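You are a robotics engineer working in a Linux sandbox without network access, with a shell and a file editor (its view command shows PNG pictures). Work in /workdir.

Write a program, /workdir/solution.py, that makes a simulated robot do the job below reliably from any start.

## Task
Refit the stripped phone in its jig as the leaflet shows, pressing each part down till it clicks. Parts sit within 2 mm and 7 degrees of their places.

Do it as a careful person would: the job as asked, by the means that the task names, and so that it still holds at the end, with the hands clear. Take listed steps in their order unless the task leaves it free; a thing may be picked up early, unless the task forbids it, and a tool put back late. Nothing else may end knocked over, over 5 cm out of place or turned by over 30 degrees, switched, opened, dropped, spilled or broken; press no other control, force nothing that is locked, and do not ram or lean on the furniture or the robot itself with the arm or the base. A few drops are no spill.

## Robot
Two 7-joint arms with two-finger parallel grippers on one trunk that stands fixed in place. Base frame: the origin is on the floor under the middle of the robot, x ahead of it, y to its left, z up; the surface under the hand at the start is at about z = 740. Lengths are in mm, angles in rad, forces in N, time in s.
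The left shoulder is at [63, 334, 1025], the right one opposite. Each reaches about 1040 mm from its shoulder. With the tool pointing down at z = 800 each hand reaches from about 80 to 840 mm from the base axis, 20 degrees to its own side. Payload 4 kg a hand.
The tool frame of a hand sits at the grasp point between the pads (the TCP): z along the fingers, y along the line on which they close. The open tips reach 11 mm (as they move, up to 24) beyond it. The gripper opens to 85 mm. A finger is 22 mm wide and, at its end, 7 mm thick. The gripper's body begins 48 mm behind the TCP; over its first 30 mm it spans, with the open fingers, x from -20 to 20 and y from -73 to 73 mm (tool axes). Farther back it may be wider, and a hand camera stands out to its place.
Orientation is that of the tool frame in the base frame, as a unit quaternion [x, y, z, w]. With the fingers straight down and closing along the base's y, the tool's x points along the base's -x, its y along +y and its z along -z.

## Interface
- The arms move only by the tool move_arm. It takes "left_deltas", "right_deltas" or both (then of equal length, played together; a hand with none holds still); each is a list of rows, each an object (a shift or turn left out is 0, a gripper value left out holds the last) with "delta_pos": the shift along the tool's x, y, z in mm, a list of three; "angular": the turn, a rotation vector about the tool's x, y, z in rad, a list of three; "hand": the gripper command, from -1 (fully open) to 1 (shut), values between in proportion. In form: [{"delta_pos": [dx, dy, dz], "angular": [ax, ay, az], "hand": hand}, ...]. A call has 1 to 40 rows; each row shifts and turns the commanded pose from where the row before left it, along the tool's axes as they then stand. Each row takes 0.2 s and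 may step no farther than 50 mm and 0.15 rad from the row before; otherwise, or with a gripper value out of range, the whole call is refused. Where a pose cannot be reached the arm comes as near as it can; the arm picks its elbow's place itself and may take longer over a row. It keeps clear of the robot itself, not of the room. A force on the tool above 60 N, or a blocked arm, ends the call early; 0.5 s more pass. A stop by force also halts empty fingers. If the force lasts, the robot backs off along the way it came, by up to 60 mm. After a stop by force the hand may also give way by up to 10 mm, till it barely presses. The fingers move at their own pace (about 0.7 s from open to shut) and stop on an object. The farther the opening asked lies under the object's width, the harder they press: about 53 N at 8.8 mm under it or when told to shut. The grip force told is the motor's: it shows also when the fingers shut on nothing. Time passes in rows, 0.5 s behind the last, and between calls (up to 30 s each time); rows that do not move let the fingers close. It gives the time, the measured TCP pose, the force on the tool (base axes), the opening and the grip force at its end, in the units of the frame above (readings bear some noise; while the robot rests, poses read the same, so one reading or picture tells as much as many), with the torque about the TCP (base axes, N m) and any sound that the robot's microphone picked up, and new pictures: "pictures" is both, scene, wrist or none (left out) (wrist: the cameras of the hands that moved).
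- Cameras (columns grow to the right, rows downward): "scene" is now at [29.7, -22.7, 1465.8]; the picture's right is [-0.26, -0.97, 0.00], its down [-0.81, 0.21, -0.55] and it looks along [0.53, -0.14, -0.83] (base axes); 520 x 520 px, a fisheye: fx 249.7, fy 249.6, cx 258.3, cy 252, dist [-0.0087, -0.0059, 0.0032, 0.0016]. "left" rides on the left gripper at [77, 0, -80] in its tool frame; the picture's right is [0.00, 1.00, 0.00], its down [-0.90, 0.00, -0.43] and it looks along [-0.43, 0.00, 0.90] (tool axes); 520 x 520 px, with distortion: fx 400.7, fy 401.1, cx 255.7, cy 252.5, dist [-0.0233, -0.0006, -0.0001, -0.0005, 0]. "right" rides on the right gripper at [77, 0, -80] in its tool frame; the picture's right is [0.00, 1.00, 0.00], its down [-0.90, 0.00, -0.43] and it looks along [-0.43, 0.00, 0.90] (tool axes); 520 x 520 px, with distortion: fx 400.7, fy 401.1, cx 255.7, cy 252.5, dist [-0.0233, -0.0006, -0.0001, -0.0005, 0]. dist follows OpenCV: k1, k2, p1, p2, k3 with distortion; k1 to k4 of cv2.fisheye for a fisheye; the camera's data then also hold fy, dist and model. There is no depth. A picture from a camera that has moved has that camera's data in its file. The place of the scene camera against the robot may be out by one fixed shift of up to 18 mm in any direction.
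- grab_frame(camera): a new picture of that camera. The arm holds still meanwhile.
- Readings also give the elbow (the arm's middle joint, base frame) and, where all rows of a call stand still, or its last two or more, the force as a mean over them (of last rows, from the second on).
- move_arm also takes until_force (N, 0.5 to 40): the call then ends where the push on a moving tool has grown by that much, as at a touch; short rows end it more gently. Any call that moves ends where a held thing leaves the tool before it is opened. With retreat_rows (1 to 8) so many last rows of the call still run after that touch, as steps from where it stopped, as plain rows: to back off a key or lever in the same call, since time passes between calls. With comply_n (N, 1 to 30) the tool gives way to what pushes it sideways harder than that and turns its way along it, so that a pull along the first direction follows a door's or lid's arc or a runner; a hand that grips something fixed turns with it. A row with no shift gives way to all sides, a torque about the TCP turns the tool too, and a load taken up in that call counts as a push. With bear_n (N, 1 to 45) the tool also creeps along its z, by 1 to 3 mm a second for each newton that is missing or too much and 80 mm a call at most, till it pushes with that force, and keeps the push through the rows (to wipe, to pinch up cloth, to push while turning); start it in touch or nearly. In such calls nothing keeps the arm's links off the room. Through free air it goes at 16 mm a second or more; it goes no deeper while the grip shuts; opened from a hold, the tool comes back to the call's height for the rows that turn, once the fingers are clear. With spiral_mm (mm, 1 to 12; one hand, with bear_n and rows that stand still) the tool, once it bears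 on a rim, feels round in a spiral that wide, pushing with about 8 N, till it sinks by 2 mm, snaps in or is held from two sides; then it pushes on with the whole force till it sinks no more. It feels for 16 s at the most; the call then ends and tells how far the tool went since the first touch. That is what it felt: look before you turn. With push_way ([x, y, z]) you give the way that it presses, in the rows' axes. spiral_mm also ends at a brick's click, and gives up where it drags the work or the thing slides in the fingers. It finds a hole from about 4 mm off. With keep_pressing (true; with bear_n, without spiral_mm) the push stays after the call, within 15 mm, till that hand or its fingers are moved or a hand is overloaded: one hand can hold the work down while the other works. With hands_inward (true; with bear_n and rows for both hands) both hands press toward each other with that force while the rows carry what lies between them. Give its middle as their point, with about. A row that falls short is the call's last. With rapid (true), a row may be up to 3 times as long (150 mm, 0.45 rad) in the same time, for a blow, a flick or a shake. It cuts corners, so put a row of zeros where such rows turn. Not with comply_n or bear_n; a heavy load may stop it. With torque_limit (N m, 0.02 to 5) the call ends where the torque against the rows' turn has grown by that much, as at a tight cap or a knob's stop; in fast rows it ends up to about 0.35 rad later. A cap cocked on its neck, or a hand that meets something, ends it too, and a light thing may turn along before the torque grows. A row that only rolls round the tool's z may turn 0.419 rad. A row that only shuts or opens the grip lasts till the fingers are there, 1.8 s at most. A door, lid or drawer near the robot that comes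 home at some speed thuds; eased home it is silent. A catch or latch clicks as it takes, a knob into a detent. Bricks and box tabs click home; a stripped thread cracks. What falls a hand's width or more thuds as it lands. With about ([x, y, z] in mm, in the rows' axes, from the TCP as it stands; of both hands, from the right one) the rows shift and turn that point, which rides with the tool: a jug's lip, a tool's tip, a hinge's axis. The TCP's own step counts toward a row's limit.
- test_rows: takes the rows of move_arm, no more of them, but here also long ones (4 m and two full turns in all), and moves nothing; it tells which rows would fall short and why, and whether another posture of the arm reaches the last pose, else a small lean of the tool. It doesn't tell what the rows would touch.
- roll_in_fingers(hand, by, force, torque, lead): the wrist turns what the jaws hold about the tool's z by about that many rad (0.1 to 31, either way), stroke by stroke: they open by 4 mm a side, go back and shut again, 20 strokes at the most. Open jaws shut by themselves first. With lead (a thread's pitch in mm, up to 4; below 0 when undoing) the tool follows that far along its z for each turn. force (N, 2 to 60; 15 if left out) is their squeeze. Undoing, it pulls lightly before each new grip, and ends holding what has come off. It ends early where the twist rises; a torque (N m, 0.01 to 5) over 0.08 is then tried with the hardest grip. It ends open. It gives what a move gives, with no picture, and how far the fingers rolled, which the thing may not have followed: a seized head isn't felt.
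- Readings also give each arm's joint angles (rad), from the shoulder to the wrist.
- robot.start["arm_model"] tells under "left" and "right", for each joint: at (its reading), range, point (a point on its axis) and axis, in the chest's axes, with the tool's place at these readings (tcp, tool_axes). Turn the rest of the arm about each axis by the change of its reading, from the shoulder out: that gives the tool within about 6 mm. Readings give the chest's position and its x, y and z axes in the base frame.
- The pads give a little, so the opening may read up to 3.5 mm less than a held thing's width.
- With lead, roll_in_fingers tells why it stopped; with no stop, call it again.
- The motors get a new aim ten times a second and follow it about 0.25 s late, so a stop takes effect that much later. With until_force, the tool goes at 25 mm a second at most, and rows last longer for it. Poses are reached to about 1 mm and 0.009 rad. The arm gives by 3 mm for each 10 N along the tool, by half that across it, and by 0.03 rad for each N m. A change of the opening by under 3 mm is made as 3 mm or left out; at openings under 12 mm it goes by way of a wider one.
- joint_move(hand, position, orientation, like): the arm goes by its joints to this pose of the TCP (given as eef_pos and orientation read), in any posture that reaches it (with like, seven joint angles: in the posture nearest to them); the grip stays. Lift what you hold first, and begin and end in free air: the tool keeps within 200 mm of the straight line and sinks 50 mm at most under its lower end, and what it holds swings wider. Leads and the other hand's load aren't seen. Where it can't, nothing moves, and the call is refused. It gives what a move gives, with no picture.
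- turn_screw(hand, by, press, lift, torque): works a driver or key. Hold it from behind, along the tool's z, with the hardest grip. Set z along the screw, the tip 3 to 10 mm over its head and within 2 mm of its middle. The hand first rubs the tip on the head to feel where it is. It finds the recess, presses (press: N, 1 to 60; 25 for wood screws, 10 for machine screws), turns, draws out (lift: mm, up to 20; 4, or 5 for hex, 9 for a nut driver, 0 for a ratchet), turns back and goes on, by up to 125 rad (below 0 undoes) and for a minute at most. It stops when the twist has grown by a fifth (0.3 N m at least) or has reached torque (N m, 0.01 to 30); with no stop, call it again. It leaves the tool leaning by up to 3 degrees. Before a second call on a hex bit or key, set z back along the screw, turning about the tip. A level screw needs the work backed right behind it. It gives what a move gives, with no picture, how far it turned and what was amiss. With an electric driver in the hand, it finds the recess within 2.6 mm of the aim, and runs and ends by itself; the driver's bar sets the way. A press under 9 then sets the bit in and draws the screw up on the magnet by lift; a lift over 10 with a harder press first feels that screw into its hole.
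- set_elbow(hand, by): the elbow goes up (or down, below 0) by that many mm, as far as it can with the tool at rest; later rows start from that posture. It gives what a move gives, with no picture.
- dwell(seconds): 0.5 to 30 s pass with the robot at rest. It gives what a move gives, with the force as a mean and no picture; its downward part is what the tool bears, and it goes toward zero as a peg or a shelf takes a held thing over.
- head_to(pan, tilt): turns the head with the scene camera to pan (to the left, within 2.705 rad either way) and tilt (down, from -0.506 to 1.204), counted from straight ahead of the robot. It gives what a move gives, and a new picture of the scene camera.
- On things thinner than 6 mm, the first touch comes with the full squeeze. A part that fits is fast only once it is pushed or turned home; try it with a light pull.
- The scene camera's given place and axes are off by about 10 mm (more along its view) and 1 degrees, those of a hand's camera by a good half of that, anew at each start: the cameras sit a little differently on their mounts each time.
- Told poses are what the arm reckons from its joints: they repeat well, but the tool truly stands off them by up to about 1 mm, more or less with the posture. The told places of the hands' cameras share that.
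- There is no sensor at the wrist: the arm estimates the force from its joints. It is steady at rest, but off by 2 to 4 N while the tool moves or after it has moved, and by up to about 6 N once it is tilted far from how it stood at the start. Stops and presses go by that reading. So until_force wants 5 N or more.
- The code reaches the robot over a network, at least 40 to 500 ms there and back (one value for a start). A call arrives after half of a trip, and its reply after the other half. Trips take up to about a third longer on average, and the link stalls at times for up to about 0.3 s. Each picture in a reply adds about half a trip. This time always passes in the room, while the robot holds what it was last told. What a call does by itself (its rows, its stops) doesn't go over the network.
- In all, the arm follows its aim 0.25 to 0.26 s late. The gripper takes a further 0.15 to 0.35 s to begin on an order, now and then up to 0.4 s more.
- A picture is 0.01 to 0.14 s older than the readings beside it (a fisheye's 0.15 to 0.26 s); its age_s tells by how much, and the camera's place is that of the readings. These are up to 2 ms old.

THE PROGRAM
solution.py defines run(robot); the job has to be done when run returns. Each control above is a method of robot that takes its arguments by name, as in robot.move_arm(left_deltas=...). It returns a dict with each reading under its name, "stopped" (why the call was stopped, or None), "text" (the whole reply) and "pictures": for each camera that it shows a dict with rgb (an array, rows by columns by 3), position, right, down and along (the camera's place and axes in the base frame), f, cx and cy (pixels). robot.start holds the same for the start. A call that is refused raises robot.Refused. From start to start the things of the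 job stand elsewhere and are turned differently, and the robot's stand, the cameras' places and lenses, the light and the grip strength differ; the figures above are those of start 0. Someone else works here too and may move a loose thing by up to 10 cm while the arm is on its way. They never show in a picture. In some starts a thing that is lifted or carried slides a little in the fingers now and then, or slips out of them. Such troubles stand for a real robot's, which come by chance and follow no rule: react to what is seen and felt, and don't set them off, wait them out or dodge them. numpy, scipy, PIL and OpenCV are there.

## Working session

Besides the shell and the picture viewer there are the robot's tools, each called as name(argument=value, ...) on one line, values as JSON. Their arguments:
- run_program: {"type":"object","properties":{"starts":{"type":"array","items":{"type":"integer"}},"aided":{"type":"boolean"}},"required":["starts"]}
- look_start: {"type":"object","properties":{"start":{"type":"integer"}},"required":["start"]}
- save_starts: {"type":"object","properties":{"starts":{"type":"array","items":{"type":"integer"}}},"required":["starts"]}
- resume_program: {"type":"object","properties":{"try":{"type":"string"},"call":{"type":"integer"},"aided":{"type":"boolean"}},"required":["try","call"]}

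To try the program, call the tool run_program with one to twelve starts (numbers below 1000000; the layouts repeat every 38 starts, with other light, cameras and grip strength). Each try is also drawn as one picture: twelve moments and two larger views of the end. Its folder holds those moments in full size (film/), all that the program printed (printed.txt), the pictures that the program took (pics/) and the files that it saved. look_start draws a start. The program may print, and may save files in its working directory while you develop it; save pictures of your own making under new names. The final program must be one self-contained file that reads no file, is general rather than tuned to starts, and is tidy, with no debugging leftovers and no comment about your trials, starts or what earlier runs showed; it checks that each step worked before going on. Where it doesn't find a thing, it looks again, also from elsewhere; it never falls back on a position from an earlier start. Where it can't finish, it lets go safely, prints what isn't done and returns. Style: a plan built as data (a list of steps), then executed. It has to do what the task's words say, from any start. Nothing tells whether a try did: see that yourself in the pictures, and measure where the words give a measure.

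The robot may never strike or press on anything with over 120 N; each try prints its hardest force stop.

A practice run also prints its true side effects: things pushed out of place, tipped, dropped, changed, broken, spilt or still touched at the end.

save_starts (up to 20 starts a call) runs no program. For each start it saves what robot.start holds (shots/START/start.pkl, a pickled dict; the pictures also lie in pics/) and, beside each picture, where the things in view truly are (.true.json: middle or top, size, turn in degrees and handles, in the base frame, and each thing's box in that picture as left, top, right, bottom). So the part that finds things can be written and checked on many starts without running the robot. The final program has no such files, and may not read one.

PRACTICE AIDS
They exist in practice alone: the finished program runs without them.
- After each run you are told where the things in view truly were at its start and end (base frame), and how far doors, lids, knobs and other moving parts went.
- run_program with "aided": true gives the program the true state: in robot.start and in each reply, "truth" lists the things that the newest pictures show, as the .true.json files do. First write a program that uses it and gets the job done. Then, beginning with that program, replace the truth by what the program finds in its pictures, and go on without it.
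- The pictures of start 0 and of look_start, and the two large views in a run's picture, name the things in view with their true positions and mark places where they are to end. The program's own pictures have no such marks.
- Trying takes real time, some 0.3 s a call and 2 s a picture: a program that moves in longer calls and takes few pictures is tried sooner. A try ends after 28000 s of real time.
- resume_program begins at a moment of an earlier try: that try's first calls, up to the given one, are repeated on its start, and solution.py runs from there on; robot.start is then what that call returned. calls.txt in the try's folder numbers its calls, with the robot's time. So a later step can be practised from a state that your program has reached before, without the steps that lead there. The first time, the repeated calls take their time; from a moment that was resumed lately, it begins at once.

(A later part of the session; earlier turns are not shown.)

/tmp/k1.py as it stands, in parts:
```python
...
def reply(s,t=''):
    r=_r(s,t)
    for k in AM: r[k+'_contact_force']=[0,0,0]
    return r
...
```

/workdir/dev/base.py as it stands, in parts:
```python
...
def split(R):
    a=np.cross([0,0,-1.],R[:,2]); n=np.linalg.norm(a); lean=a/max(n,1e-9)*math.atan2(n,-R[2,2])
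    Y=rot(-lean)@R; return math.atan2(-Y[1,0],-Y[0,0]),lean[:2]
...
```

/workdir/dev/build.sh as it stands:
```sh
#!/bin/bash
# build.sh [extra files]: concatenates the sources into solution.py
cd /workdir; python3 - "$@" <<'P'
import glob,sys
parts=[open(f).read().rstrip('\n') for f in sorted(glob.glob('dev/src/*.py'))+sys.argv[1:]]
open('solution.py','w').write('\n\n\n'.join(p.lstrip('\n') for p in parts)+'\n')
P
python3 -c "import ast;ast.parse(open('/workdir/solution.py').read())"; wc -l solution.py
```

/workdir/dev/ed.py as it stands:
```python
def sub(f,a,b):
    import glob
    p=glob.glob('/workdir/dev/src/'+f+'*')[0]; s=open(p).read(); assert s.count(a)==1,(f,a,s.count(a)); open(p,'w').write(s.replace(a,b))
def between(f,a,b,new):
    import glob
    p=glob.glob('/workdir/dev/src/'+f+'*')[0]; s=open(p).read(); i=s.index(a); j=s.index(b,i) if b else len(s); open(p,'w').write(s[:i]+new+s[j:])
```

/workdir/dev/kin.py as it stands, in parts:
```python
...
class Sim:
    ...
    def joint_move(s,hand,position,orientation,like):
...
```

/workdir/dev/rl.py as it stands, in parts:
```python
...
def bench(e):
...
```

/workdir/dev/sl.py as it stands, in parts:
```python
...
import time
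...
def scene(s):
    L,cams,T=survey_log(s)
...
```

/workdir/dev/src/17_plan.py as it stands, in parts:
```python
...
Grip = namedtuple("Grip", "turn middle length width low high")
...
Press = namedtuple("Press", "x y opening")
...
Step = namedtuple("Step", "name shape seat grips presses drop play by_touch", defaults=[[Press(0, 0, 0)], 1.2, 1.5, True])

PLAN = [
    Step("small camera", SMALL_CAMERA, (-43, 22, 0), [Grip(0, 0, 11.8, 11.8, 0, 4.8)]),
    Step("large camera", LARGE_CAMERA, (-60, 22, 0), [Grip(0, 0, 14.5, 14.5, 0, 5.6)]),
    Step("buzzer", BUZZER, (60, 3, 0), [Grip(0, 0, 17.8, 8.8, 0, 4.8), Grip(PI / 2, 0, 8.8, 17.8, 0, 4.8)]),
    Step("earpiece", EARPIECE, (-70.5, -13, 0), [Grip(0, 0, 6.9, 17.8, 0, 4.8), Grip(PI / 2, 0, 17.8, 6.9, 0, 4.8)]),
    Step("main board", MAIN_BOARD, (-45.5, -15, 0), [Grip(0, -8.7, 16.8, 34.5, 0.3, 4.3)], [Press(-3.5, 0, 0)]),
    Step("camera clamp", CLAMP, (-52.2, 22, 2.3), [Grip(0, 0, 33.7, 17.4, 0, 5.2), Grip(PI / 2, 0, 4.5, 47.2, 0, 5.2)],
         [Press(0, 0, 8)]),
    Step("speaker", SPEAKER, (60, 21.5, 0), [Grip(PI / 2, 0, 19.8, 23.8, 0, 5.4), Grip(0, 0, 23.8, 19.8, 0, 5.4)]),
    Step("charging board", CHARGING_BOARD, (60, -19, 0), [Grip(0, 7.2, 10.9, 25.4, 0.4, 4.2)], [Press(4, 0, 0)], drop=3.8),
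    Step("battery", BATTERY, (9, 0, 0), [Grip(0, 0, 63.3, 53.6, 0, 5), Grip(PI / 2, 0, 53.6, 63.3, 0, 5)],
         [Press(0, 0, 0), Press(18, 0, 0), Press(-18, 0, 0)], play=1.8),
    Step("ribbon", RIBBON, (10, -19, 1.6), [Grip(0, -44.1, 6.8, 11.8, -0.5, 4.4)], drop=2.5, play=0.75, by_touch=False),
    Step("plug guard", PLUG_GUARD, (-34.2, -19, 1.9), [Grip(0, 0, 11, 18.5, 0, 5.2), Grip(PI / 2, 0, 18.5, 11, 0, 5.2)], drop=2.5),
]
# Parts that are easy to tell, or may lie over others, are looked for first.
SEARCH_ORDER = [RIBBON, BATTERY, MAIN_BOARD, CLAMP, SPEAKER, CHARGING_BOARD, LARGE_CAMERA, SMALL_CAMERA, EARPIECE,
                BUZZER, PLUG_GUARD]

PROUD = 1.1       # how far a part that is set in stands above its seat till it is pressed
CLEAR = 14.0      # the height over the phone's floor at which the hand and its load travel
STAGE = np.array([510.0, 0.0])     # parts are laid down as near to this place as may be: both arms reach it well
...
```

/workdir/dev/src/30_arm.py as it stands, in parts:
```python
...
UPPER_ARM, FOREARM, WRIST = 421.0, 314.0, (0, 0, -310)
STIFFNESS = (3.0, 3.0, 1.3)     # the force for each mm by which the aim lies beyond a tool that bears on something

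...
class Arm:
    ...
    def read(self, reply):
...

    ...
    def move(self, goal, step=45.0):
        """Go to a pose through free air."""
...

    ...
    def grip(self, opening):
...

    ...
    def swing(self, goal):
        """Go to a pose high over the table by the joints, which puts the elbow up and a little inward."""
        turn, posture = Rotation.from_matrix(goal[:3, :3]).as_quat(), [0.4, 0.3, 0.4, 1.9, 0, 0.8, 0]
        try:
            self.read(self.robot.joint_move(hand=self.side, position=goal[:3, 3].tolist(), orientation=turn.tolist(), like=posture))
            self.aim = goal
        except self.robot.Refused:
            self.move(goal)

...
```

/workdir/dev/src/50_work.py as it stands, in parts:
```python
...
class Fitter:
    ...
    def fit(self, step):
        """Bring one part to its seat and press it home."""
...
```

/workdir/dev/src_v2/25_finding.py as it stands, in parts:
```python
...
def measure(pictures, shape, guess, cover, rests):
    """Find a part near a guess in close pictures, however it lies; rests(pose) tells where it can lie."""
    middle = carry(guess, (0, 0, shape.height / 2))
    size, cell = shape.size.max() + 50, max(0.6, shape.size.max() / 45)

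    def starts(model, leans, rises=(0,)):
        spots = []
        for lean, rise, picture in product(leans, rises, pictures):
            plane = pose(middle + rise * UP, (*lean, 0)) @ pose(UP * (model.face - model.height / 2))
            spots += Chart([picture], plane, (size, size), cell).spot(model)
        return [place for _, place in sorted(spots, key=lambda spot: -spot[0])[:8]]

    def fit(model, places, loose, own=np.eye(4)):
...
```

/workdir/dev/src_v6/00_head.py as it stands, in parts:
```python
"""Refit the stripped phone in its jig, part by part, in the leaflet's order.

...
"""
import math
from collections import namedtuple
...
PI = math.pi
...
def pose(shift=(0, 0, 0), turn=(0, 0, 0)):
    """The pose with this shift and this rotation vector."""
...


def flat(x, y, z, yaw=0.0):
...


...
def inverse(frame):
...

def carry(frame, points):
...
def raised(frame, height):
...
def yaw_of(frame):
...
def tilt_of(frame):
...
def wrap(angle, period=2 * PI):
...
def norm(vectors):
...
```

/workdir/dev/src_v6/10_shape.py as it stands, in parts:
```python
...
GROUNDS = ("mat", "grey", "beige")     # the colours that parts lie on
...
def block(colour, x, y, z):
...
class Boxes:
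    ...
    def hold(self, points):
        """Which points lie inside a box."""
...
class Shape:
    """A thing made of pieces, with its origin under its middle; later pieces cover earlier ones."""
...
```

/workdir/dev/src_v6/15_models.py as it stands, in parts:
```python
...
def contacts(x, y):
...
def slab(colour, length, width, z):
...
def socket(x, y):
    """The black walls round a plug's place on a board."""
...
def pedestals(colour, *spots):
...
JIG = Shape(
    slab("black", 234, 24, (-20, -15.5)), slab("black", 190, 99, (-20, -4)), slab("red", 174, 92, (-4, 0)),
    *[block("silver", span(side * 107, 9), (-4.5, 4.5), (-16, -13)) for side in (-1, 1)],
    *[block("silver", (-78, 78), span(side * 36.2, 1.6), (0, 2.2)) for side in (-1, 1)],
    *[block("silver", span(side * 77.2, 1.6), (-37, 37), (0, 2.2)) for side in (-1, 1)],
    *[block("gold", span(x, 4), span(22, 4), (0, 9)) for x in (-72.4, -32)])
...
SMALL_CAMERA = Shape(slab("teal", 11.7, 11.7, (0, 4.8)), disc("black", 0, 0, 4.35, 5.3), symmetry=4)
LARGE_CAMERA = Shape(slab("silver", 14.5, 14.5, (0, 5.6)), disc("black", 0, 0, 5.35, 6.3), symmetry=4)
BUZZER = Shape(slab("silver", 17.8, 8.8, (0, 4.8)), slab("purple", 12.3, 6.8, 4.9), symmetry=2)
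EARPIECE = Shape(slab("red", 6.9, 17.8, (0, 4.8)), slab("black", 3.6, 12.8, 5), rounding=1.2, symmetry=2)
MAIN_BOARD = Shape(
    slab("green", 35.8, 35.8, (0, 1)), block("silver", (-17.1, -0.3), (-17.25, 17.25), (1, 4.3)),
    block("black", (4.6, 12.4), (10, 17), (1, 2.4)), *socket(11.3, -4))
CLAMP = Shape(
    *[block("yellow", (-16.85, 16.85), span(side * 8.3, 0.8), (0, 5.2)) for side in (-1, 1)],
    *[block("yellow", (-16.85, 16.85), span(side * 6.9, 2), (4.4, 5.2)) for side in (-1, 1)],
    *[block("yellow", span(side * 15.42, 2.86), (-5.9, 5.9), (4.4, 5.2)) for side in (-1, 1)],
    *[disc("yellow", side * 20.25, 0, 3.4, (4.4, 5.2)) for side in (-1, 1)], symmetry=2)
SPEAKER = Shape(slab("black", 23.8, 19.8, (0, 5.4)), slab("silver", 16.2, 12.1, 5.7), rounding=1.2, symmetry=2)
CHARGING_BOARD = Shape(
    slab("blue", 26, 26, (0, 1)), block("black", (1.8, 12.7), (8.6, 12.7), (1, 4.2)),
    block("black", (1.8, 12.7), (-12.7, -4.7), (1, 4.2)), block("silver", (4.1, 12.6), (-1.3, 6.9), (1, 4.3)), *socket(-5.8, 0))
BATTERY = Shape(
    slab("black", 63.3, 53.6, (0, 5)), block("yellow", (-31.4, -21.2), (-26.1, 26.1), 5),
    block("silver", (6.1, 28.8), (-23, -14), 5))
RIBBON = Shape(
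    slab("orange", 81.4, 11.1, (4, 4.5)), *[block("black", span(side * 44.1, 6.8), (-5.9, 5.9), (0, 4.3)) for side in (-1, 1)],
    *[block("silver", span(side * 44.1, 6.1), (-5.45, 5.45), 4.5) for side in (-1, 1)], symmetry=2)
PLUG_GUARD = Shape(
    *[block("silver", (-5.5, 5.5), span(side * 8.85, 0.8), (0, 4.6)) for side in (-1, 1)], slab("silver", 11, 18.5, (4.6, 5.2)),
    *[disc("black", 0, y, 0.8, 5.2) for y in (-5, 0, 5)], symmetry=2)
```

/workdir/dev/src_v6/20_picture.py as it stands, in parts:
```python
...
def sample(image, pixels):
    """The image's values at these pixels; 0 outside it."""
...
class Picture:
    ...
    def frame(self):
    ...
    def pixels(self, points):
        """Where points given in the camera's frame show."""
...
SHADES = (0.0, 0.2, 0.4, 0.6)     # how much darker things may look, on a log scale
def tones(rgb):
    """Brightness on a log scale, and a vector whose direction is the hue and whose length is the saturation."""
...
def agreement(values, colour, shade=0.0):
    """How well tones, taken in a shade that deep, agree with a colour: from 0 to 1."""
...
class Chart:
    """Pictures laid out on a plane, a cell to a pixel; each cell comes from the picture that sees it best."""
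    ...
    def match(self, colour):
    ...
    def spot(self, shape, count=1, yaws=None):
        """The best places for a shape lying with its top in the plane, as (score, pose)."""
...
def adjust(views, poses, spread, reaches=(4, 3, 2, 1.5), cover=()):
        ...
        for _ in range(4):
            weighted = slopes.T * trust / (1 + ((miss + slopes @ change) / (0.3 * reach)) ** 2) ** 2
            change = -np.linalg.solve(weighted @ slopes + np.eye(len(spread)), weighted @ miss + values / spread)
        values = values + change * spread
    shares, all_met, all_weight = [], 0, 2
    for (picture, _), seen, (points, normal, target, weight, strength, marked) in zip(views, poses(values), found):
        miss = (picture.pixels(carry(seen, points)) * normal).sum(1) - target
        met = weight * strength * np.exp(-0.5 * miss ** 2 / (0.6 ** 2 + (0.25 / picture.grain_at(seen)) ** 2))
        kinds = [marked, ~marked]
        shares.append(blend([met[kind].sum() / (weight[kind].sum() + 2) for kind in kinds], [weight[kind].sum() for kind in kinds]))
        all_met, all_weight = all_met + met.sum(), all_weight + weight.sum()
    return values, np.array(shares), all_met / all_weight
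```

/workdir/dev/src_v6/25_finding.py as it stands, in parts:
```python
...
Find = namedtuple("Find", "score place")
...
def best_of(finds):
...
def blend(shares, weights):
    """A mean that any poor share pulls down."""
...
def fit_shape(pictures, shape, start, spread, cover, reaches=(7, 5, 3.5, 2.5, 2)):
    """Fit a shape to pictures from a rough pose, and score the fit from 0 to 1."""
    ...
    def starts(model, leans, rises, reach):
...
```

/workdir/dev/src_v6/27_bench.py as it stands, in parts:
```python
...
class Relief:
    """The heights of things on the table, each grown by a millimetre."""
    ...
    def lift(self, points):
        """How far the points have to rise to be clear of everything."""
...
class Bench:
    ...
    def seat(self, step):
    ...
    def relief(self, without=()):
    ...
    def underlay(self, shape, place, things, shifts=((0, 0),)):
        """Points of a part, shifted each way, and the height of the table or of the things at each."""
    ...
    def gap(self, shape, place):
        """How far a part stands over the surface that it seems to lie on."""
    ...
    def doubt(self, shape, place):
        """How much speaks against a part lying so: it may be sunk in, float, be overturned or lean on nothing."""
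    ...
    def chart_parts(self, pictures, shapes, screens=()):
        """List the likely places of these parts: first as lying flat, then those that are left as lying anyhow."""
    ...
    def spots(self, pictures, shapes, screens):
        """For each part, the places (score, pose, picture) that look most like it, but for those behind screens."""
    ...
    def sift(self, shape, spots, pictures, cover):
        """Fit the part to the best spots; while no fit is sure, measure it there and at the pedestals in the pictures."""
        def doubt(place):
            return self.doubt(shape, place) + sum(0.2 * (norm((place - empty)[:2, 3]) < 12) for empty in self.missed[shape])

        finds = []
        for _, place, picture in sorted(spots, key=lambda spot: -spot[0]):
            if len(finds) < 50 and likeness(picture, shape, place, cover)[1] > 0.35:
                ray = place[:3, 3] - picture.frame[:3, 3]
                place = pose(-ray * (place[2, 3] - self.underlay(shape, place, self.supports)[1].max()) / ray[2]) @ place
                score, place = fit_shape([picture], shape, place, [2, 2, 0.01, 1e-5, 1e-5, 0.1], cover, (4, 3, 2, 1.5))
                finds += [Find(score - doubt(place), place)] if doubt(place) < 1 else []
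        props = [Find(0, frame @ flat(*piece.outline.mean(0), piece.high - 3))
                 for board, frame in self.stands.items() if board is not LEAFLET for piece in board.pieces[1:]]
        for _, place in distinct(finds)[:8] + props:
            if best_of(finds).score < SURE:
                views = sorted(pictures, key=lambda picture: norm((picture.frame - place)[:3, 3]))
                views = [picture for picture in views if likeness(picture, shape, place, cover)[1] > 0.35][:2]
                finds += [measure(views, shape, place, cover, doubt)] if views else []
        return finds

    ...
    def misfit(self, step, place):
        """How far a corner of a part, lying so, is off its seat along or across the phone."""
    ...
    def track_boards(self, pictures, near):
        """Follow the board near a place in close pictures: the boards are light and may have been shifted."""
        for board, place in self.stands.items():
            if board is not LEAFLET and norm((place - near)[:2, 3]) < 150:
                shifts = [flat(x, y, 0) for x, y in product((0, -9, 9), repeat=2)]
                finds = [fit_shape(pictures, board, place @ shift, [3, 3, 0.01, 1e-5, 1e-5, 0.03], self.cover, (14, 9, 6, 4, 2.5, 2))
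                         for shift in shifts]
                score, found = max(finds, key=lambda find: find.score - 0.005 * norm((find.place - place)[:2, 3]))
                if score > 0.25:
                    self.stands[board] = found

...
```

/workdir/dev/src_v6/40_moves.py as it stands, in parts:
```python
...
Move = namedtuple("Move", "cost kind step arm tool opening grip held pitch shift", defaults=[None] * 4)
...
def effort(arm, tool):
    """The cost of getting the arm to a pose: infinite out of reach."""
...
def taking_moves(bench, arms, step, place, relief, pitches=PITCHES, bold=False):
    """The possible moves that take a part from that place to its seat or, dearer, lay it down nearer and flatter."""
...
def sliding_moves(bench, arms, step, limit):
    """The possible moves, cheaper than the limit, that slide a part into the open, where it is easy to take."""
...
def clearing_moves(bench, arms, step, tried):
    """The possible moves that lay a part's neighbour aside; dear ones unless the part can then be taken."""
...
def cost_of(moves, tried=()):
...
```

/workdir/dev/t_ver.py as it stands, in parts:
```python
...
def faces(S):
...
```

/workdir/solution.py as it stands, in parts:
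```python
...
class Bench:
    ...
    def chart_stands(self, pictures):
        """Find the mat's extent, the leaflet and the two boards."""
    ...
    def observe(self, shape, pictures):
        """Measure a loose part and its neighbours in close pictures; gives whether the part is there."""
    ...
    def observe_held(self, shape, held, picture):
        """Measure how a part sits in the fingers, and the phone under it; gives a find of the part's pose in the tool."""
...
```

```bash
cd /workdir; awk 'length>120{print substr(FILENAME,9,2)":"FNR":"$0}' dev/src/*.py; python3 -m pyflakes solution.py 2>&1 | head -3; python3 -m black --version 2>&1 | head -1
```

```text
10:96:        return np.c_[places, height][clear], np.array([self.pieces[number].colour for number in index[clear]]), room[clear]
10:100:        """The thing upside down and on its broad sides: each as a shape, with the thing's own pose in that shape's frame."""
10:110:                pieces = [piece._replace(outline=own.outline[::-1] * (1, -1) + shift[:2]) for piece, own in zip(pieces, solid)]
10:111:            result.append((Shape(*sorted(pieces, key=lambda piece: piece.high), rounding=self.rounding), pose(shift, turn)))
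10:125:                places = start + along * np.linspace(spare, length - spare, 1 + int((length - 2 * spare) / step))[:, None]
15:78:    *contacts(-60, 22), *contacts(-43, 22), *contacts(-70.5, -13), *contacts(60, 21.5), *contacts(60, 3), *contacts(60, -19),
15:99:    *pedestals("grey", (-60.3, 55, 7, 15), (0, 55, 10, 10), (60, 55, 12, 12), (-45, -5, 26, 14), (50, -25, 30, 30), (-45, -60, 9, 19)),
15:103:    *pedestals("beige", (-70, -60, 15, 8), (-5, -55, 22, 22), (65, -55, 20, 16), (-30, 18, 56, 46), (-44, 85, 7, 8.5), (44, 85, 7, 8.5)),
15:130:    block("black", (1.8, 12.7), (-12.7, -4.7), (1, 4.2)), block("silver", (4.1, 12.6), (-1.3, 6.9), (1, 4.3)), *socket(-5.8, 0))
15:135:    slab("orange", 81.4, 11.1, (4, 4.5)), *[block("black", span(side * 44.1, 6.8), (-5.9, 5.9), (0, 4.3)) for side in (-1, 1)],
15:138:    *[block("silver", (-5.5, 5.5), span(side * 8.85, 0.8), (0, 4.6)) for side in (-1, 1)], slab("silver", 11, 18.5, (4.6, 5.2)),
17:11:Step = namedtuple("Step", "name shape seat grips presses drop play by_touch", defaults=[[Press(0, 0, 0)], 1.2, 1.5, True])
17:22:    Step("charging board", CHARGING_BOARD, (60, -19, 0), [Grip(0, 7.2, 10.9, 25.4, 0.4, 4.2)], [Press(4, 0, 0)], drop=3.8),
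17:26:    Step("plug guard", PLUG_GUARD, (-34.2, -19, 1.9), [Grip(0, 0, 11, 18.5, 0, 5.2), Grip(PI / 2, 0, 18.5, 11, 0, 5.2)], drop=2.5),
20:85:    light, along, across = values[..., 0] + shade, values[..., 1:] @ hue, values[..., 1] * hue[1] - values[..., 2] * hue[0]
20:107:                rgb[use], nearest[use] = sample(cv2.GaussianBlur(picture.image, (0, 0), blur), pixels[use]), distance[use]
20:111:        self.shade = max(SHADES, key=lambda shade: sum(agreement(self.tones[::4, ::4], colour, shade).sum() for colour in GROUNDS))
20:121:            around, seen = (cv2.blur(np.float32(layer), (int(60 / self.cell) | 1,) * 2) for layer in (self.match(colour), self.seen))
20:215:        shares.append(blend([met[kind].sum() / (weight[kind].sum() + 2) for kind in kinds], [weight[kind].sum() for kind in kinds]))
25:15:    hand = Picture({**pictures[0].data, "rgb": np.max([p.data["rgb"] for p in pictures], 0)}, camera, pictures[0].opening)
25:77:    scores = [blend([min(1, np.average(agreement(values, colour, shade), weights=area) / 0.8) for colour, area in areas.items()],
25:86:                               lambda values: [frame @ start @ nudge(values) for frame in frames], spread, reaches, cover)
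25:95:    middle, spreads = carry(guess, (0, 0, shape.height / 2)), {False: [2, 2, 4, 1e-4, 1e-4, 0.1], True: [2, 2, 4, 0.15, 0.15, 0.1]}
25:101:            spots += Chart([picture], plane, [shape.size.max() + 2 * reach] * 2, max(0.7, shape.size.max() / 25)).spot(model)
25:118:        best = best_of([best, find, fit(model, [find.place @ inverse(own)] + starts(model, leans[:8], (0,), 10), True, own)])
27:17:        return np.clip((points[..., :2] - self.CORNER) / self.CELL + 0.5, 0, np.subtract(self.CELLS, 1)).astype(np.int32)
27:74:        points, heights = self.underlay(shape, place, self.supports + [(step.shape, self.seat(step)) for step in self.fitted])
27:90:        return 0.12 * (tilt_of(place) > 1.2) + 0.22 * (self.gap(shape, place) > 3) + slant * (0.03 if np.ptp(heights) > 1 else 0.12)
27:106:                finds = [fit_shape(pictures, board, start, [3, 3, 0.01, 1e-5, 1e-5, 0.05], self.cover) for start in starts]
27:107:                self.stands[board] = max(finds, key=lambda find: find.score + chart.spot(board, 1, [yaw_of(find.place)])[0][0]).place
27:127:            fine, coarse = (Chart([picture], flat(middle[0] + 20, middle[1], level), (380, 360), cell, [*self.cover, *screens])
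27:130:                spots[shape] += [(*spot, picture) for spot in (coarse if shape.size.max() > 25 else fine).spot(shape, 6)]
27:134:        """Fit the part to the best spots; while no fit is sure, measure it there and at the pedestals in the pictures."""
27:136:            return self.doubt(shape, place) + sum(0.2 * (norm((place - empty)[:2, 3]) < 12) for empty in self.missed[shape])
27:142:                place = pose(-ray * (place[2, 3] - self.underlay(shape, place, self.supports)[1].max()) / ray[2]) @ place
27:181:        return abs(carry(flat(*offset[:3, 3], wrap(yaw_of(offset), 2 * PI / step.shape.symmetry)), corners) - corners)[:, :2].max()
27:201:                finds = [fit_shape(pictures, board, place @ shift, [3, 3, 0.01, 1e-5, 1e-5, 0.03], self.cover, (14, 9, 6, 4, 2.5, 2))
27:235:        """Measure how a part sits in the fingers, and the phone under it; gives a find of the part's pose in the tool."""
27:240:        finds = [fit_shape([picture], shape, start, [1, 1, 0.03, 0.01, 0.01, 0.05], self.cover) for start in [expected] + spots]
30:32:        self.tool = pose(reply[self.side + "_eef_pos"], Rotation.from_quat(reply[self.side + "_orientation"]).as_rotvec())
30:129:            self.read(self.robot.joint_move(hand=self.side, position=goal[:3, 3].tolist(), orientation=turn.tolist(), like=posture))
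40:24:    """All ways (cost, tool, opening, grip, held) to take a part with the hand clear; bold ones get little of the part."""
40:37:        rolls = (0, slope / 2, slope) if abs(slope) > 0.07 else (0, 0.07, -0.07) if grip.width < 13 and len(pitches) > 1 else (0,)
40:41:            tool = raised(tool, (np.sort(faces[..., 2].min(1)) + margin - np.sort(carry(tool, tips)[..., 2].min(1))).min())
40:100:                yield move._replace(kind="seat", cost=move.cost + effort(arm, at_seat) + 0.5 * max(drop, 0) + 0.3 * swing)
40:110:            before, met = met, sum(other.solids.hold(carry(inverse(frame), body + length * way)).sum() for other, frame in things)
40:126:        return max(relief.lift(carry(pose(share * shift) @ tool, skin)) for share in np.linspace(0, 1, int(norm(shift) / 8) + 2))
40:134:                ways.append((0.5 + (abs(math.sin(tilt_of(place))) > 0.07) + 3 * (shape is RIBBON), "drag", on_top, shift))
40:136:                behind = (pose(carry(flat(*top[:2], level + 1, heading), (-back, side, 0))) @ ends_at for back in range(8, 150, 2))
40:154:    ideal = cost_of(taking_moves(bench, arms, step, pose((*(STAGE - place[:2, 3]), 0)) @ lying, Relief([], floor), (0,)))
40:168:    """The possible moves that shift a part a little, best downhill and into the open, so that it comes to lie otherwise."""
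40:182:            then = cost_of(taking_moves(bench, arms, step, place, bench.relief(without=[step.shape, other.shape])), tried)
40:196:        yield Move(cost + 3 * max(0, relief.lift(carry(tool, skin))), "press", step, arm, raised(tool, PROUD), step.grips[0].width + 9)
50:126:            bench.chart_parts(pictures, [step.shape for step in PLAN if step not in bench.fitted], [(JIG, bench.phone)] * (attempt % 2))
50:129:        """Measure a part and its neighbours in two pictures from over where a move begins; gives whether it is there."""
50:158:            moves += [*sliding_moves(bench, arms, step, cost_of(moves, self.tried)), *clearing_moves(bench, arms, step, self.tried)]
50:191:        actions = {"seat": self.transfer, "aside": self.transfer, "drag": self.slide, "push": self.slide, "press": self.press}
50:309:            if self.clicked or down and bench.misfit(step, arm.tool @ held) < step.play - 0.22 + 0.1 * attempt + 0.2 * drop:
50:345:        self.bench.loose[shape] = pose(way * (1 - 4 / max(norm(way), 4) * (move.kind == "push"))) @ self.bench.loose[shape]
python3.13: No module named pyflakes
python3.13: No module named black
```

```bash
cd /workdir; cp -r dev/src /tmp/src_before; cat > /tmp/e.py <<'E'
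exec(open('/workdir/dev/ed.py').read())
S=sub
S('10','''        return np.c_[places, height][clear], np.array([self.pieces[number].colour for number in index[clear]]), room[clear]
''','''        colours = np.array([self.pieces[number].colour for number in index[clear]])
        return np.c_[places, height][clear], colours, room[clear]
''')
S('10','"""The thing upside down and on its broad sides: each as a shape, with the thing\'s own pose in that shape\'s frame."""','"""The thing upside down and on its broad sides: each as a shape, with the thing\'s pose in that shape."""')
S('10','''                pieces = [piece._replace(outline=own.outline[::-1] * (1, -1) + shift[:2]) for piece, own in zip(pieces, solid)]
            result.append((Shape(*sorted(pieces, key=lambda piece: piece.high), rounding=self.rounding), pose(shift, turn)))
''','''                pieces = [piece._replace(outline=own.outline[::-1] * (1, -1) + shift[:2])
                          for piece, own in zip(pieces, solid)]
            pieces.sort(key=lambda piece: piece.high)
            result.append((Shape(*pieces, rounding=self.rounding), pose(shift, turn)))
''')
S('10','''                places = start + along * np.linspace(spare, length - spare, 1 + int((length - 2 * spare) / step))[:, None]
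''','''                count = 1 + int((length - 2 * spare) / step)
                places = start + along * np.linspace(spare, length - spare, count)[:, None]
''')
S('15','*contacts(-70.5, -13), *contacts(60, 21.5),','*contacts(-70.5, -13),\n    *contacts(60, 21.5),')
S('15','(60, 55, 12, 12), (-45, -5,','(60, 55, 12, 12),\n               (-45, -5,')
S('15','(65, -55, 20, 16), (-30, 18,','(65, -55, 20, 16),\n               (-30, 18,')
S('15','(1, 4.3)), *socket(-5.8, 0))','(1, 4.3)),\n    *socket(-5.8, 0))')
S('15','(4, 4.5)), *[block("black"','(4, 4.5)),\n    *[block("black"')
S('15','for side in (-1, 1)], slab("silver", 11, 18.5, (4.6, 5.2)),\n    *[disc','for side in (-1, 1)],\n    slab("silver", 11, 18.5, (4.6, 5.2)), *[disc')
S('17','play by_touch", defaults','play by_touch",\n                  defaults')
between('17','PLAN = [','# Parts that are easy','''PLAN = [
    Step("small camera", SMALL_CAMERA, (-43, 22, 0), [Grip(0, 0, 11.8, 11.8, 0, 4.8)]),
    Step("large camera", LARGE_CAMERA, (-60, 22, 0), [Grip(0, 0, 14.5, 14.5, 0, 5.6)]),
    Step("buzzer", BUZZER, (60, 3, 0), [Grip(0, 0, 17.8, 8.8, 0, 4.8), Grip(PI / 2, 0, 8.8, 17.8, 0, 4.8)]),
    Step("earpiece", EARPIECE, (-70.5, -13, 0), [Grip(0, 0, 6.9, 17.8, 0, 4.8), Grip(PI / 2, 0, 17.8, 6.9, 0, 4.8)]),
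    Step("main board", MAIN_BOARD, (-45.5, -15, 0), [Grip(0, -8.7, 16.8, 34.5, 0.3, 4.3)],
         presses=[Press(-3.5, 0, 0)]),
    Step("camera clamp", CLAMP, (-52.2, 22, 2.3), [Grip(0, 0, 33.7, 17.4, 0, 5.2), Grip(PI / 2, 0, 4.5, 47.2, 0, 5.2)],
         presses=[Press(0, 0, 8)]),
    Step("speaker", SPEAKER, (60, 21.5, 0), [Grip(PI / 2, 0, 19.8, 23.8, 0, 5.4), Grip(0, 0, 23.8, 19.8, 0, 5.4)]),
    Step("charging board", CHARGING_BOARD, (60, -19, 0), [Grip(0, 7.2, 10.9, 25.4, 0.4, 4.2)],
         presses=[Press(4, 0, 0)], drop=3.8),
    Step("battery", BATTERY, (9, 0, 0), [Grip(0, 0, 63.3, 53.6, 0, 5), Grip(PI / 2, 0, 53.6, 63.3, 0, 5)],
         presses=[Press(0, 0, 0), Press(18, 0, 0), Press(-18, 0, 0)], play=1.8),
    Step("ribbon", RIBBON, (10, -19, 1.6), [Grip(0, -44.1, 6.8, 11.8, -0.5, 4.4)],
         drop=2.5, play=0.75, by_touch=False),
    Step("plug guard", PLUG_GUARD, (-34.2, -19, 1.9), [Grip(0, 0, 11, 18.5, 0, 5.2), Grip(PI / 2, 0, 18.5, 11, 0, 5.2)],
         drop=2.5),
]
''')
S('20','''    light, along, across = values[..., 0] + shade, values[..., 1:] @ hue, values[..., 1] * hue[1] - values[..., 2] * hue[0]
''','''    light = values[..., 0] + shade
    along, across = values[..., 1:] @ hue, values[..., 1] * hue[1] - values[..., 2] * hue[0]
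''')
S('20','''                rgb[use], nearest[use] = sample(cv2.GaussianBlur(picture.image, (0, 0), blur), pixels[use]), distance[use]
''','''                rgb[use] = sample(cv2.GaussianBlur(picture.image, (0, 0), blur), pixels[use])
                nearest[use] = distance[use]
''')
S('20','''        self.shade = max(SHADES, key=lambda shade: sum(agreement(self.tones[::4, ::4], colour, shade).sum() for colour in GROUNDS))
''','''        few = self.tones[::4, ::4]
        self.shade = max(SHADES, key=lambda shade: sum(agreement(few, colour, shade).sum() for colour in GROUNDS))
''')
S('20','''            around, seen = (cv2.blur(np.float32(layer), (int(60 / self.cell) | 1,) * 2) for layer in (self.match(colour), self.seen))
''','''            window = (int(60 / self.cell) | 1,) * 2
            around, seen = (cv2.blur(np.float32(layer), window) for layer in (self.match(colour), self.seen))
''')
S('20','''        kinds = [marked, ~marked]
        shares.append(blend([met[kind].sum() / (weight[kind].sum() + 2) for kind in kinds], [weight[kind].sum() for kind in kinds]))
''','''        mets, weights = (np.array([edge[marked].sum(), edge[~marked].sum()]) for edge in (met, weight))
        shares.append(blend(mets / (weights + 2), weights))
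''')
S('25','''    hand = Picture({**pictures[0].data, "rgb": np.max([p.data["rgb"] for p in pictures], 0)}, camera, pictures[0].opening)
''','''    brightest = np.max([picture.data["rgb"] for picture in pictures], 0)
    hand = Picture({**pictures[0].data, "rgb": brightest}, camera, pictures[0].opening)
''')
S('25','''    scores = [blend([min(1, np.average(agreement(values, colour, shade), weights=area) / 0.8) for colour, area in areas.items()],
''','''    scores = [blend([min(1, np.average(agreement(values, colour, shade), weights=area) / 0.8)
                     for colour, area in areas.items()],
''')
S('25','for frame in frames], spread, reaches, cover)','for frame in frames],\n                               spread, reaches, cover)')
S('25','''    middle, spreads = carry(guess, (0, 0, shape.height / 2)), {False: [2, 2, 4, 1e-4, 1e-4, 0.1], True: [2, 2, 4, 0.15, 0.15, 0.1]}
''','''    middle = carry(guess, (0, 0, shape.height / 2))
    spreads = {False: [2, 2, 4, 1e-4, 1e-4, 0.1], True: [2, 2, 4, 0.15, 0.15, 0.1]}
''')
S('25','''            spots += Chart([picture], plane, [shape.size.max() + 2 * reach] * 2, max(0.7, shape.size.max() / 25)).spot(model)
''','''            chart = Chart([picture], plane, [shape.size.max() + 2 * reach] * 2, max(0.7, shape.size.max() / 25))
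            spots += chart.spot(model)
''')
S('25','''        best = best_of([best, find, fit(model, [find.place @ inverse(own)] + starts(model, leans[:8], (0,), 10), True, own)])
''','''        leaning = fit(model, [find.place @ inverse(own)] + starts(model, leans[:8], (0,), 10), True, own)
        best = best_of([best, find, leaning])
''')
S('27','''        return np.clip((points[..., :2] - self.CORNER) / self.CELL + 0.5, 0, np.subtract(self.CELLS, 1)).astype(np.int32)
''','''        cells = (points[..., :2] - self.CORNER) / self.CELL + 0.5
        return np.clip(cells, 0, np.subtract(self.CELLS, 1)).astype(np.int32)
''')
S('27','''        points, heights = self.underlay(shape, place, self.supports + [(step.shape, self.seat(step)) for step in self.fitted])
''','''        fitted = [(step.shape, self.seat(step)) for step in self.fitted]
        points, heights = self.underlay(shape, place, self.supports + fitted)
''')
S('27','''        return 0.12 * (tilt_of(place) > 1.2) + 0.22 * (self.gap(shape, place) > 3) + slant * (0.03 if np.ptp(heights) > 1 else 0.12)
''','''        overturned, afloat, propped = tilt_of(place) > 1.2, self.gap(shape, place) > 3, np.ptp(heights) > 1
        return 0.12 * overturned + 0.22 * afloat + slant * (0.03 if propped else 0.12)
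''')
S('27','''                finds = [fit_shape(pictures, board, start, [3, 3, 0.01, 1e-5, 1e-5, 0.05], self.cover) for start in starts]
                self.stands[board] = max(finds, key=lambda find: find.score + chart.spot(board, 1, [yaw_of(find.place)])[0][0]).place
''','''                finds = [fit_shape(pictures, board, start, [3, 3, 0.01, 1e-5, 1e-5, 0.05], self.cover)
                         for start in starts]
                self.stands[board] = best_of(Find(score + chart.spot(board, 1, [yaw_of(place)])[0][0], place)
                                             for score, place in finds).place
''')
S('27','''            fine, coarse = (Chart([picture], flat(middle[0] + 20, middle[1], level), (380, 360), cell, [*self.cover, *screens])
                            for cell in (1.25, 2.5))
''','''            plane = flat(middle[0] + 20, middle[1], level)
            fine, coarse = (Chart([picture], plane, (380, 360), cell, [*self.cover, *screens]) for cell in (1.25, 2.5))
''')
S('27','''                spots[shape] += [(*spot, picture) for spot in (coarse if shape.size.max() > 25 else fine).spot(shape, 6)]
''','''                chart = coarse if shape.size.max() > 25 else fine
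                spots[shape] += [(*spot, picture) for spot in chart.spot(shape, 6)]
''')
S('27','"""Fit the part to the best spots; while no fit is sure, measure it there and at the pedestals in the pictures."""','"""Fit the part to the best spots; while no fit is sure, measure it there and at the pedestals."""')
S('27','''            return self.doubt(shape, place) + sum(0.2 * (norm((place - empty)[:2, 3]) < 12) for empty in self.missed[shape])
''','''            misses = sum(norm((place - empty)[:2, 3]) < 12 for empty in self.missed[shape])
            return self.doubt(shape, place) + 0.2 * misses
''')
S('27','''                ray = place[:3, 3] - picture.frame[:3, 3]
                place = pose(-ray * (place[2, 3] - self.underlay(shape, place, self.supports)[1].max()) / ray[2]) @ place
''','''                ray, ground = place[:3, 3] - picture.frame[:3, 3], self.underlay(shape, place, self.supports)[1].max()
                place = pose(-ray * (place[2, 3] - ground) / ray[2]) @ place
''')
S('27','''        return abs(carry(flat(*offset[:3, 3], wrap(yaw_of(offset), 2 * PI / step.shape.symmetry)), corners) - corners)[:, :2].max()
''','''        offset = flat(*offset[:3, 3], wrap(yaw_of(offset), 2 * PI / step.shape.symmetry))
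        return abs(carry(offset, corners) - corners)[:, :2].max()
''')
S('27','''                shifts = [flat(x, y, 0) for x, y in product((0, -9, 9), repeat=2)]
                finds = [fit_shape(pictures, board, place @ shift, [3, 3, 0.01, 1e-5, 1e-5, 0.03], self.cover, (14, 9, 6, 4, 2.5, 2))
                         for shift in shifts]
''','''                spread, reaches = [3, 3, 0.01, 1e-5, 1e-5, 0.03], (14, 9, 6, 4, 2.5, 2)
                finds = [fit_shape(pictures, board, place @ flat(x, y, 0), spread, self.cover, reaches)
                         for x, y in product((0, -9, 9), repeat=2)]
''')
S('27','"""Measure how a part sits in the fingers, and the phone under it; gives a find of the part\'s pose in the tool."""','"""Measure how a part sits in the fingers, and the phone under it; gives a find of its pose in the tool."""')
S('27','self.cover) for start in [expected] + spots]','self.cover)\n                 for start in [expected] + spots]')
S('30','''        self.tool = pose(reply[self.side + "_eef_pos"], Rotation.from_quat(reply[self.side + "_orientation"]).as_rotvec())
''','''        turn = Rotation.from_quat(reply[self.side + "_orientation"]).as_rotvec()
        self.tool = pose(reply[self.side + "_eef_pos"], turn)
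''')
S('30','''        turn, posture = Rotation.from_matrix(goal[:3, :3]).as_quat(), [0.4, 0.3, 0.4, 1.9, 0, 0.8, 0]
        try:
            self.read(self.robot.joint_move(hand=self.side, position=goal[:3, 3].tolist(), orientation=turn.tolist(), like=posture))
''','''        place, turn = goal[:3, 3].tolist(), Rotation.from_matrix(goal[:3, :3]).as_quat().tolist()
        try:
            self.read(self.robot.joint_move(hand=self.side, position=place, orientation=turn, like=POSTURE))
''')
S('30','''STIFFNESS = ''','''POSTURE = [0.4, 0.3, 0.4, 1.9, 0, 0.8, 0]     # joint angles with the elbow up and a little inward
STIFFNESS = ''')
S('30','by the joints, which puts the elbow up and a little inward."""','by the joints, which restores the arm\'s posture."""')
S('40','"""All ways (cost, tool, opening, grip, held) to take a part with the hand clear; bold ones get little of the part."""','"""All ways (cost, tool, opening, grip, held) to take a part with the hand clear; bold ones get little of it."""')
S('40','''        rolls = (0, slope / 2, slope) if abs(slope) > 0.07 else (0, 0.07, -0.07) if grip.width < 13 and len(pitches) > 1 else (0,)
''','''        rolls = (0, 0.07, -0.07) if grip.width < 13 and len(pitches) > 1 else (0,)
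        rolls = (0, slope / 2, slope) if abs(slope) > 0.07 else rolls
''')
S('40','''            tool = raised(tool, (np.sort(faces[..., 2].min(1)) + margin - np.sort(carry(tool, tips)[..., 2].min(1))).min())
''','''            lows = np.sort(faces[..., 2].min(1)) + margin
            tool = raised(tool, (lows - np.sort(carry(tool, tips)[..., 2].min(1))).min())
''')
S('40','''                yield move._replace(kind="seat", cost=move.cost + effort(arm, at_seat) + 0.5 * max(drop, 0) + 0.3 * swing)
''','''                seating = effort(arm, at_seat) + 0.5 * max(drop, 0) + 0.3 * swing
                yield move._replace(kind="seat", cost=move.cost + seating)
''')
S('40','''            before, met = met, sum(other.solids.hold(carry(inverse(frame), body + length * way)).sum() for other, frame in things)
''','''            moved = body + length * way
            before, met = met, sum(other.solids.hold(carry(inverse(frame), moved)).sum() for other, frame in things)
''')
S('40','''        return max(relief.lift(carry(pose(share * shift) @ tool, skin)) for share in np.linspace(0, 1, int(norm(shift) / 8) + 2))
''','''        shares = np.linspace(0, 1, int(norm(shift) / 8) + 2)
        return max(relief.lift(carry(pose(share * shift) @ tool, skin)) for share in shares)
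''')
S('40','''                ways.append((0.5 + (abs(math.sin(tilt_of(place))) > 0.07) + 3 * (shape is RIBBON), "drag", on_top, shift))
''','''                leaning = abs(math.sin(tilt_of(place))) > 0.07
                ways.append((0.5 + leaning + 3 * (shape is RIBBON), "drag", on_top, shift))
''')
S('40','@ ends_at for back in range(8, 150, 2))','@ ends_at\n                          for back in range(8, 150, 2))')
S('40','''    ideal = cost_of(taking_moves(bench, arms, step, pose((*(STAGE - place[:2, 3]), 0)) @ lying, Relief([], floor), (0,)))
''','''    staged = pose((*(STAGE - place[:2, 3]), 0)) @ lying
    ideal = cost_of(taking_moves(bench, arms, step, staged, Relief([], floor), (0,)))
''')
S('40','"""The possible moves that shift a part a little, best downhill and into the open, so that it comes to lie otherwise."""','"""The possible moves that shift a part a little, best downhill and into the open, to make it lie otherwise."""')
S('40','''            then = cost_of(taking_moves(bench, arms, step, place, bench.relief(without=[step.shape, other.shape])), tried)
''','''            cleared = bench.relief(without=[step.shape, other.shape])
            then = cost_of(taking_moves(bench, arms, step, place, cleared), tried)
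''')
S('40','''        yield Move(cost + 3 * max(0, relief.lift(carry(tool, skin))), "press", step, arm, raised(tool, PROUD), step.grips[0].width + 9)
''','''        cost += 3 * max(0, relief.lift(carry(tool, skin)))
        yield Move(cost, "press", step, arm, raised(tool, PROUD), step.grips[0].width + 9)
''')
S('50','''            bench.chart_parts(pictures, [step.shape for step in PLAN if step not in bench.fitted], [(JIG, bench.phone)] * (attempt % 2))
''','''            shapes = [step.shape for step in PLAN if step not in bench.fitted]
            bench.chart_parts(pictures, shapes, [(JIG, bench.phone)] if attempt % 2 else [])
''')
S('50','"""Measure a part and its neighbours in two pictures from over where a move begins; gives whether it is there."""','"""Measure a part and its neighbours in two pictures from where a move begins; gives whether it is there."""')
S('50','''            moves += [*sliding_moves(bench, arms, step, cost_of(moves, self.tried)), *clearing_moves(bench, arms, step, self.tried)]
''','''            moves += list(sliding_moves(bench, arms, step, cost_of(moves, self.tried)))
            moves += clearing_moves(bench, arms, step, self.tried)
''')
S('50','"aside": self.transfer, "drag"','"aside": self.transfer,\n                   "drag"')
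S('50','''            if self.clicked or down and bench.misfit(step, arm.tool @ held) < step.play - 0.22 + 0.1 * attempt + 0.2 * drop:
''','''            play = step.play - 0.22 + 0.1 * attempt + 0.2 * drop
            if self.clicked or down and bench.misfit(step, arm.tool @ held) < play:
''')
S('50','''        self.bench.loose[shape] = pose(way * (1 - 4 / max(norm(way), 4) * (move.kind == "push"))) @ self.bench.loose[shape]
        if move.kind == "push":
''','''        slack = 4 if move.kind == "push" else 0
        self.bench.loose[shape] = pose(way * (1 - slack / max(norm(way), 4))) @ self.bench.loose[shape]
        if move.kind == "push":
''')
between('00','"""Refit','import math','''"""Refit the stripped phone in its jig, part by part, in the leaflet's order (see PLAN).

Every thing is known by a small model made of coloured blocks.  The hand cameras are
calibrated on the phone and on the fingers, and a survey finds the parts.  Each part is
measured from close by, picked, measured again in the fingers against its pocket, set in,
checked and pressed till it is heard to click.  One that lies askew, upside down, under
another or too far out is first slid or laid onto a free spot of the mat; one that is not
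where it was seen is looked for anew.
Lengths are in mm, angles in rad, forces in N; poses are 4 x 4 matrices.
"""
''')
E
python3 /tmp/e.py; awk 'length>120{print substr(FILENAME,9,2)":"FNR":"$0}' dev/src/*.py; dev/build.sh; python3 dev/t_plan.py 0 7 22 | cut -c1-200; cat dev/t_close.py | head -30
```

```text
1859 solution.py
0 11s charging: ribbon aside r 7.7 lean 0.00 p9
7 10s charging:  drag r 9.0 lean 0.50 [-100.    0.]
22 10s charging:  drag l 8.2 lean 0.20 [-13.   7.]
exec(open('/workdir/dev/rl.py').read())
from multiprocessing import Pool
D=pickle.load(open('/workdir/dev/trues.pkl','rb'))
def work(r):
    L=runlog(r); out=[]
    for i,p in D[r].items():
        e=L[i]; P_=pics(e); b=bench(e); sh=STEP[e['name']].shape; g=b.loose[sh]; t0=time.time()
        f=measure(P_,sh,g,[t for t in b.cover if t[0] is not sh],lambda q:b.doubt(sh,q)); dt=time.time()-t0
        if f.place is None: out.append((r,i,e['name'],0,99,99,0,dt,0)); continue
        o=inverse(p)@f.place; err=norm(carry(o,(0,0,sh.height/2))-(0,0,sh.height/2)); ang=min(norm(turn_of(o@flat(0,0,0,k*2*PI/sh.symmetry))) for k in range(sh.symmetry))
        out.append((r,i,e['name'],f.score,err,math.degrees(ang),max(likeness(q,sh,f.place,b.cover)[0] for q in P_),dt,math.degrees(tilt_of(p))))
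    return out
if __name__=='__main__':
    cv2.setNumThreads(1); R=sum(Pool(2).map(work,[r for r in D if len(sys.argv)<2 or any(a in r for a in sys.argv[1:])],1),[])
    for st in PLAN:
        A=np.array([x[3:] for x in R if x[2]==st.name]); print(f'{st.name:15s}',len(A),'score',np.percentile(A[:,0],[0,10,50,100]),'colour',np.percentile(A[:,3],[0,10,50]),'err',np.percentile(A[:,1],[50,100]),'t',A[:,4].mean().round(1))
    for x in R:
        if x[3]<0.55 or x[4]>2 or x[5]>3: print(*x[:3],np.array(x[3:]))
```

```bash
cd /workdir; cat > /tmp/cmp.py <<'E'
import glob,pickle,sys,numpy as np
def ns(d):
    g={}
    for f in sorted(glob.glob(d+'/*.py')): exec(compile(open(f).read(),f,'exec'),g)
    g.update(glob=glob,pickle=pickle); exec(open('/workdir/dev/rl.py').read().split('\n',1)[1],g); return g
out=[]
for d in ('/tmp/src_before','/workdir/dev/src'):
    g=ns(d); L=g['runlog']('038_start238'); o=[]
    for e in L[:7]:
        b=g['bench'](e); P=g['pics'](e)
        if e['kind']=='survey': b.chart_stands(P); b.chart_parts(P,g['SEARCH_ORDER'],[(g['JIG'],b.phone)]); o+=list(b.stands.values())+list(b.loose.values())
        elif e['kind']=='observe': sh=g['STEP'][e['name']].shape; b.observe(sh,P); o.append(b.loose[sh]); o.append(np.eye(4)*b.misfit(g['STEP'][e['name']],b.loose[sh]))
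    L=g['runlog']('038_start240')
    for e in [e for e in L if e['kind']=='held'][:3]:
        b=g['bench'](e); o.append(b.observe_held(g['STEP'][e['name']].shape,e['held'],g['pics'](e)[0]).place); o.append(b.phone)
    out.append(np.array(o))
print(out[0].shape,abs(out[0]-out[1]).max())
E
time python3 /tmp/cmp.py; grep -n "start\b\|trial\|debug\|run " solution.py | grep '#\|"""' | head
```

```text
(32, 4, 4) 0.0
316:    """Four marks that run round a rectangle's middle, x and y from it, and leave out its corners."""
real	2m40.595s
user	2m46.918s
sys	0m0.104s
```

```bash
cd /workdir; cp solution.py dev/solution_039.py
```

```text
(no output)
```

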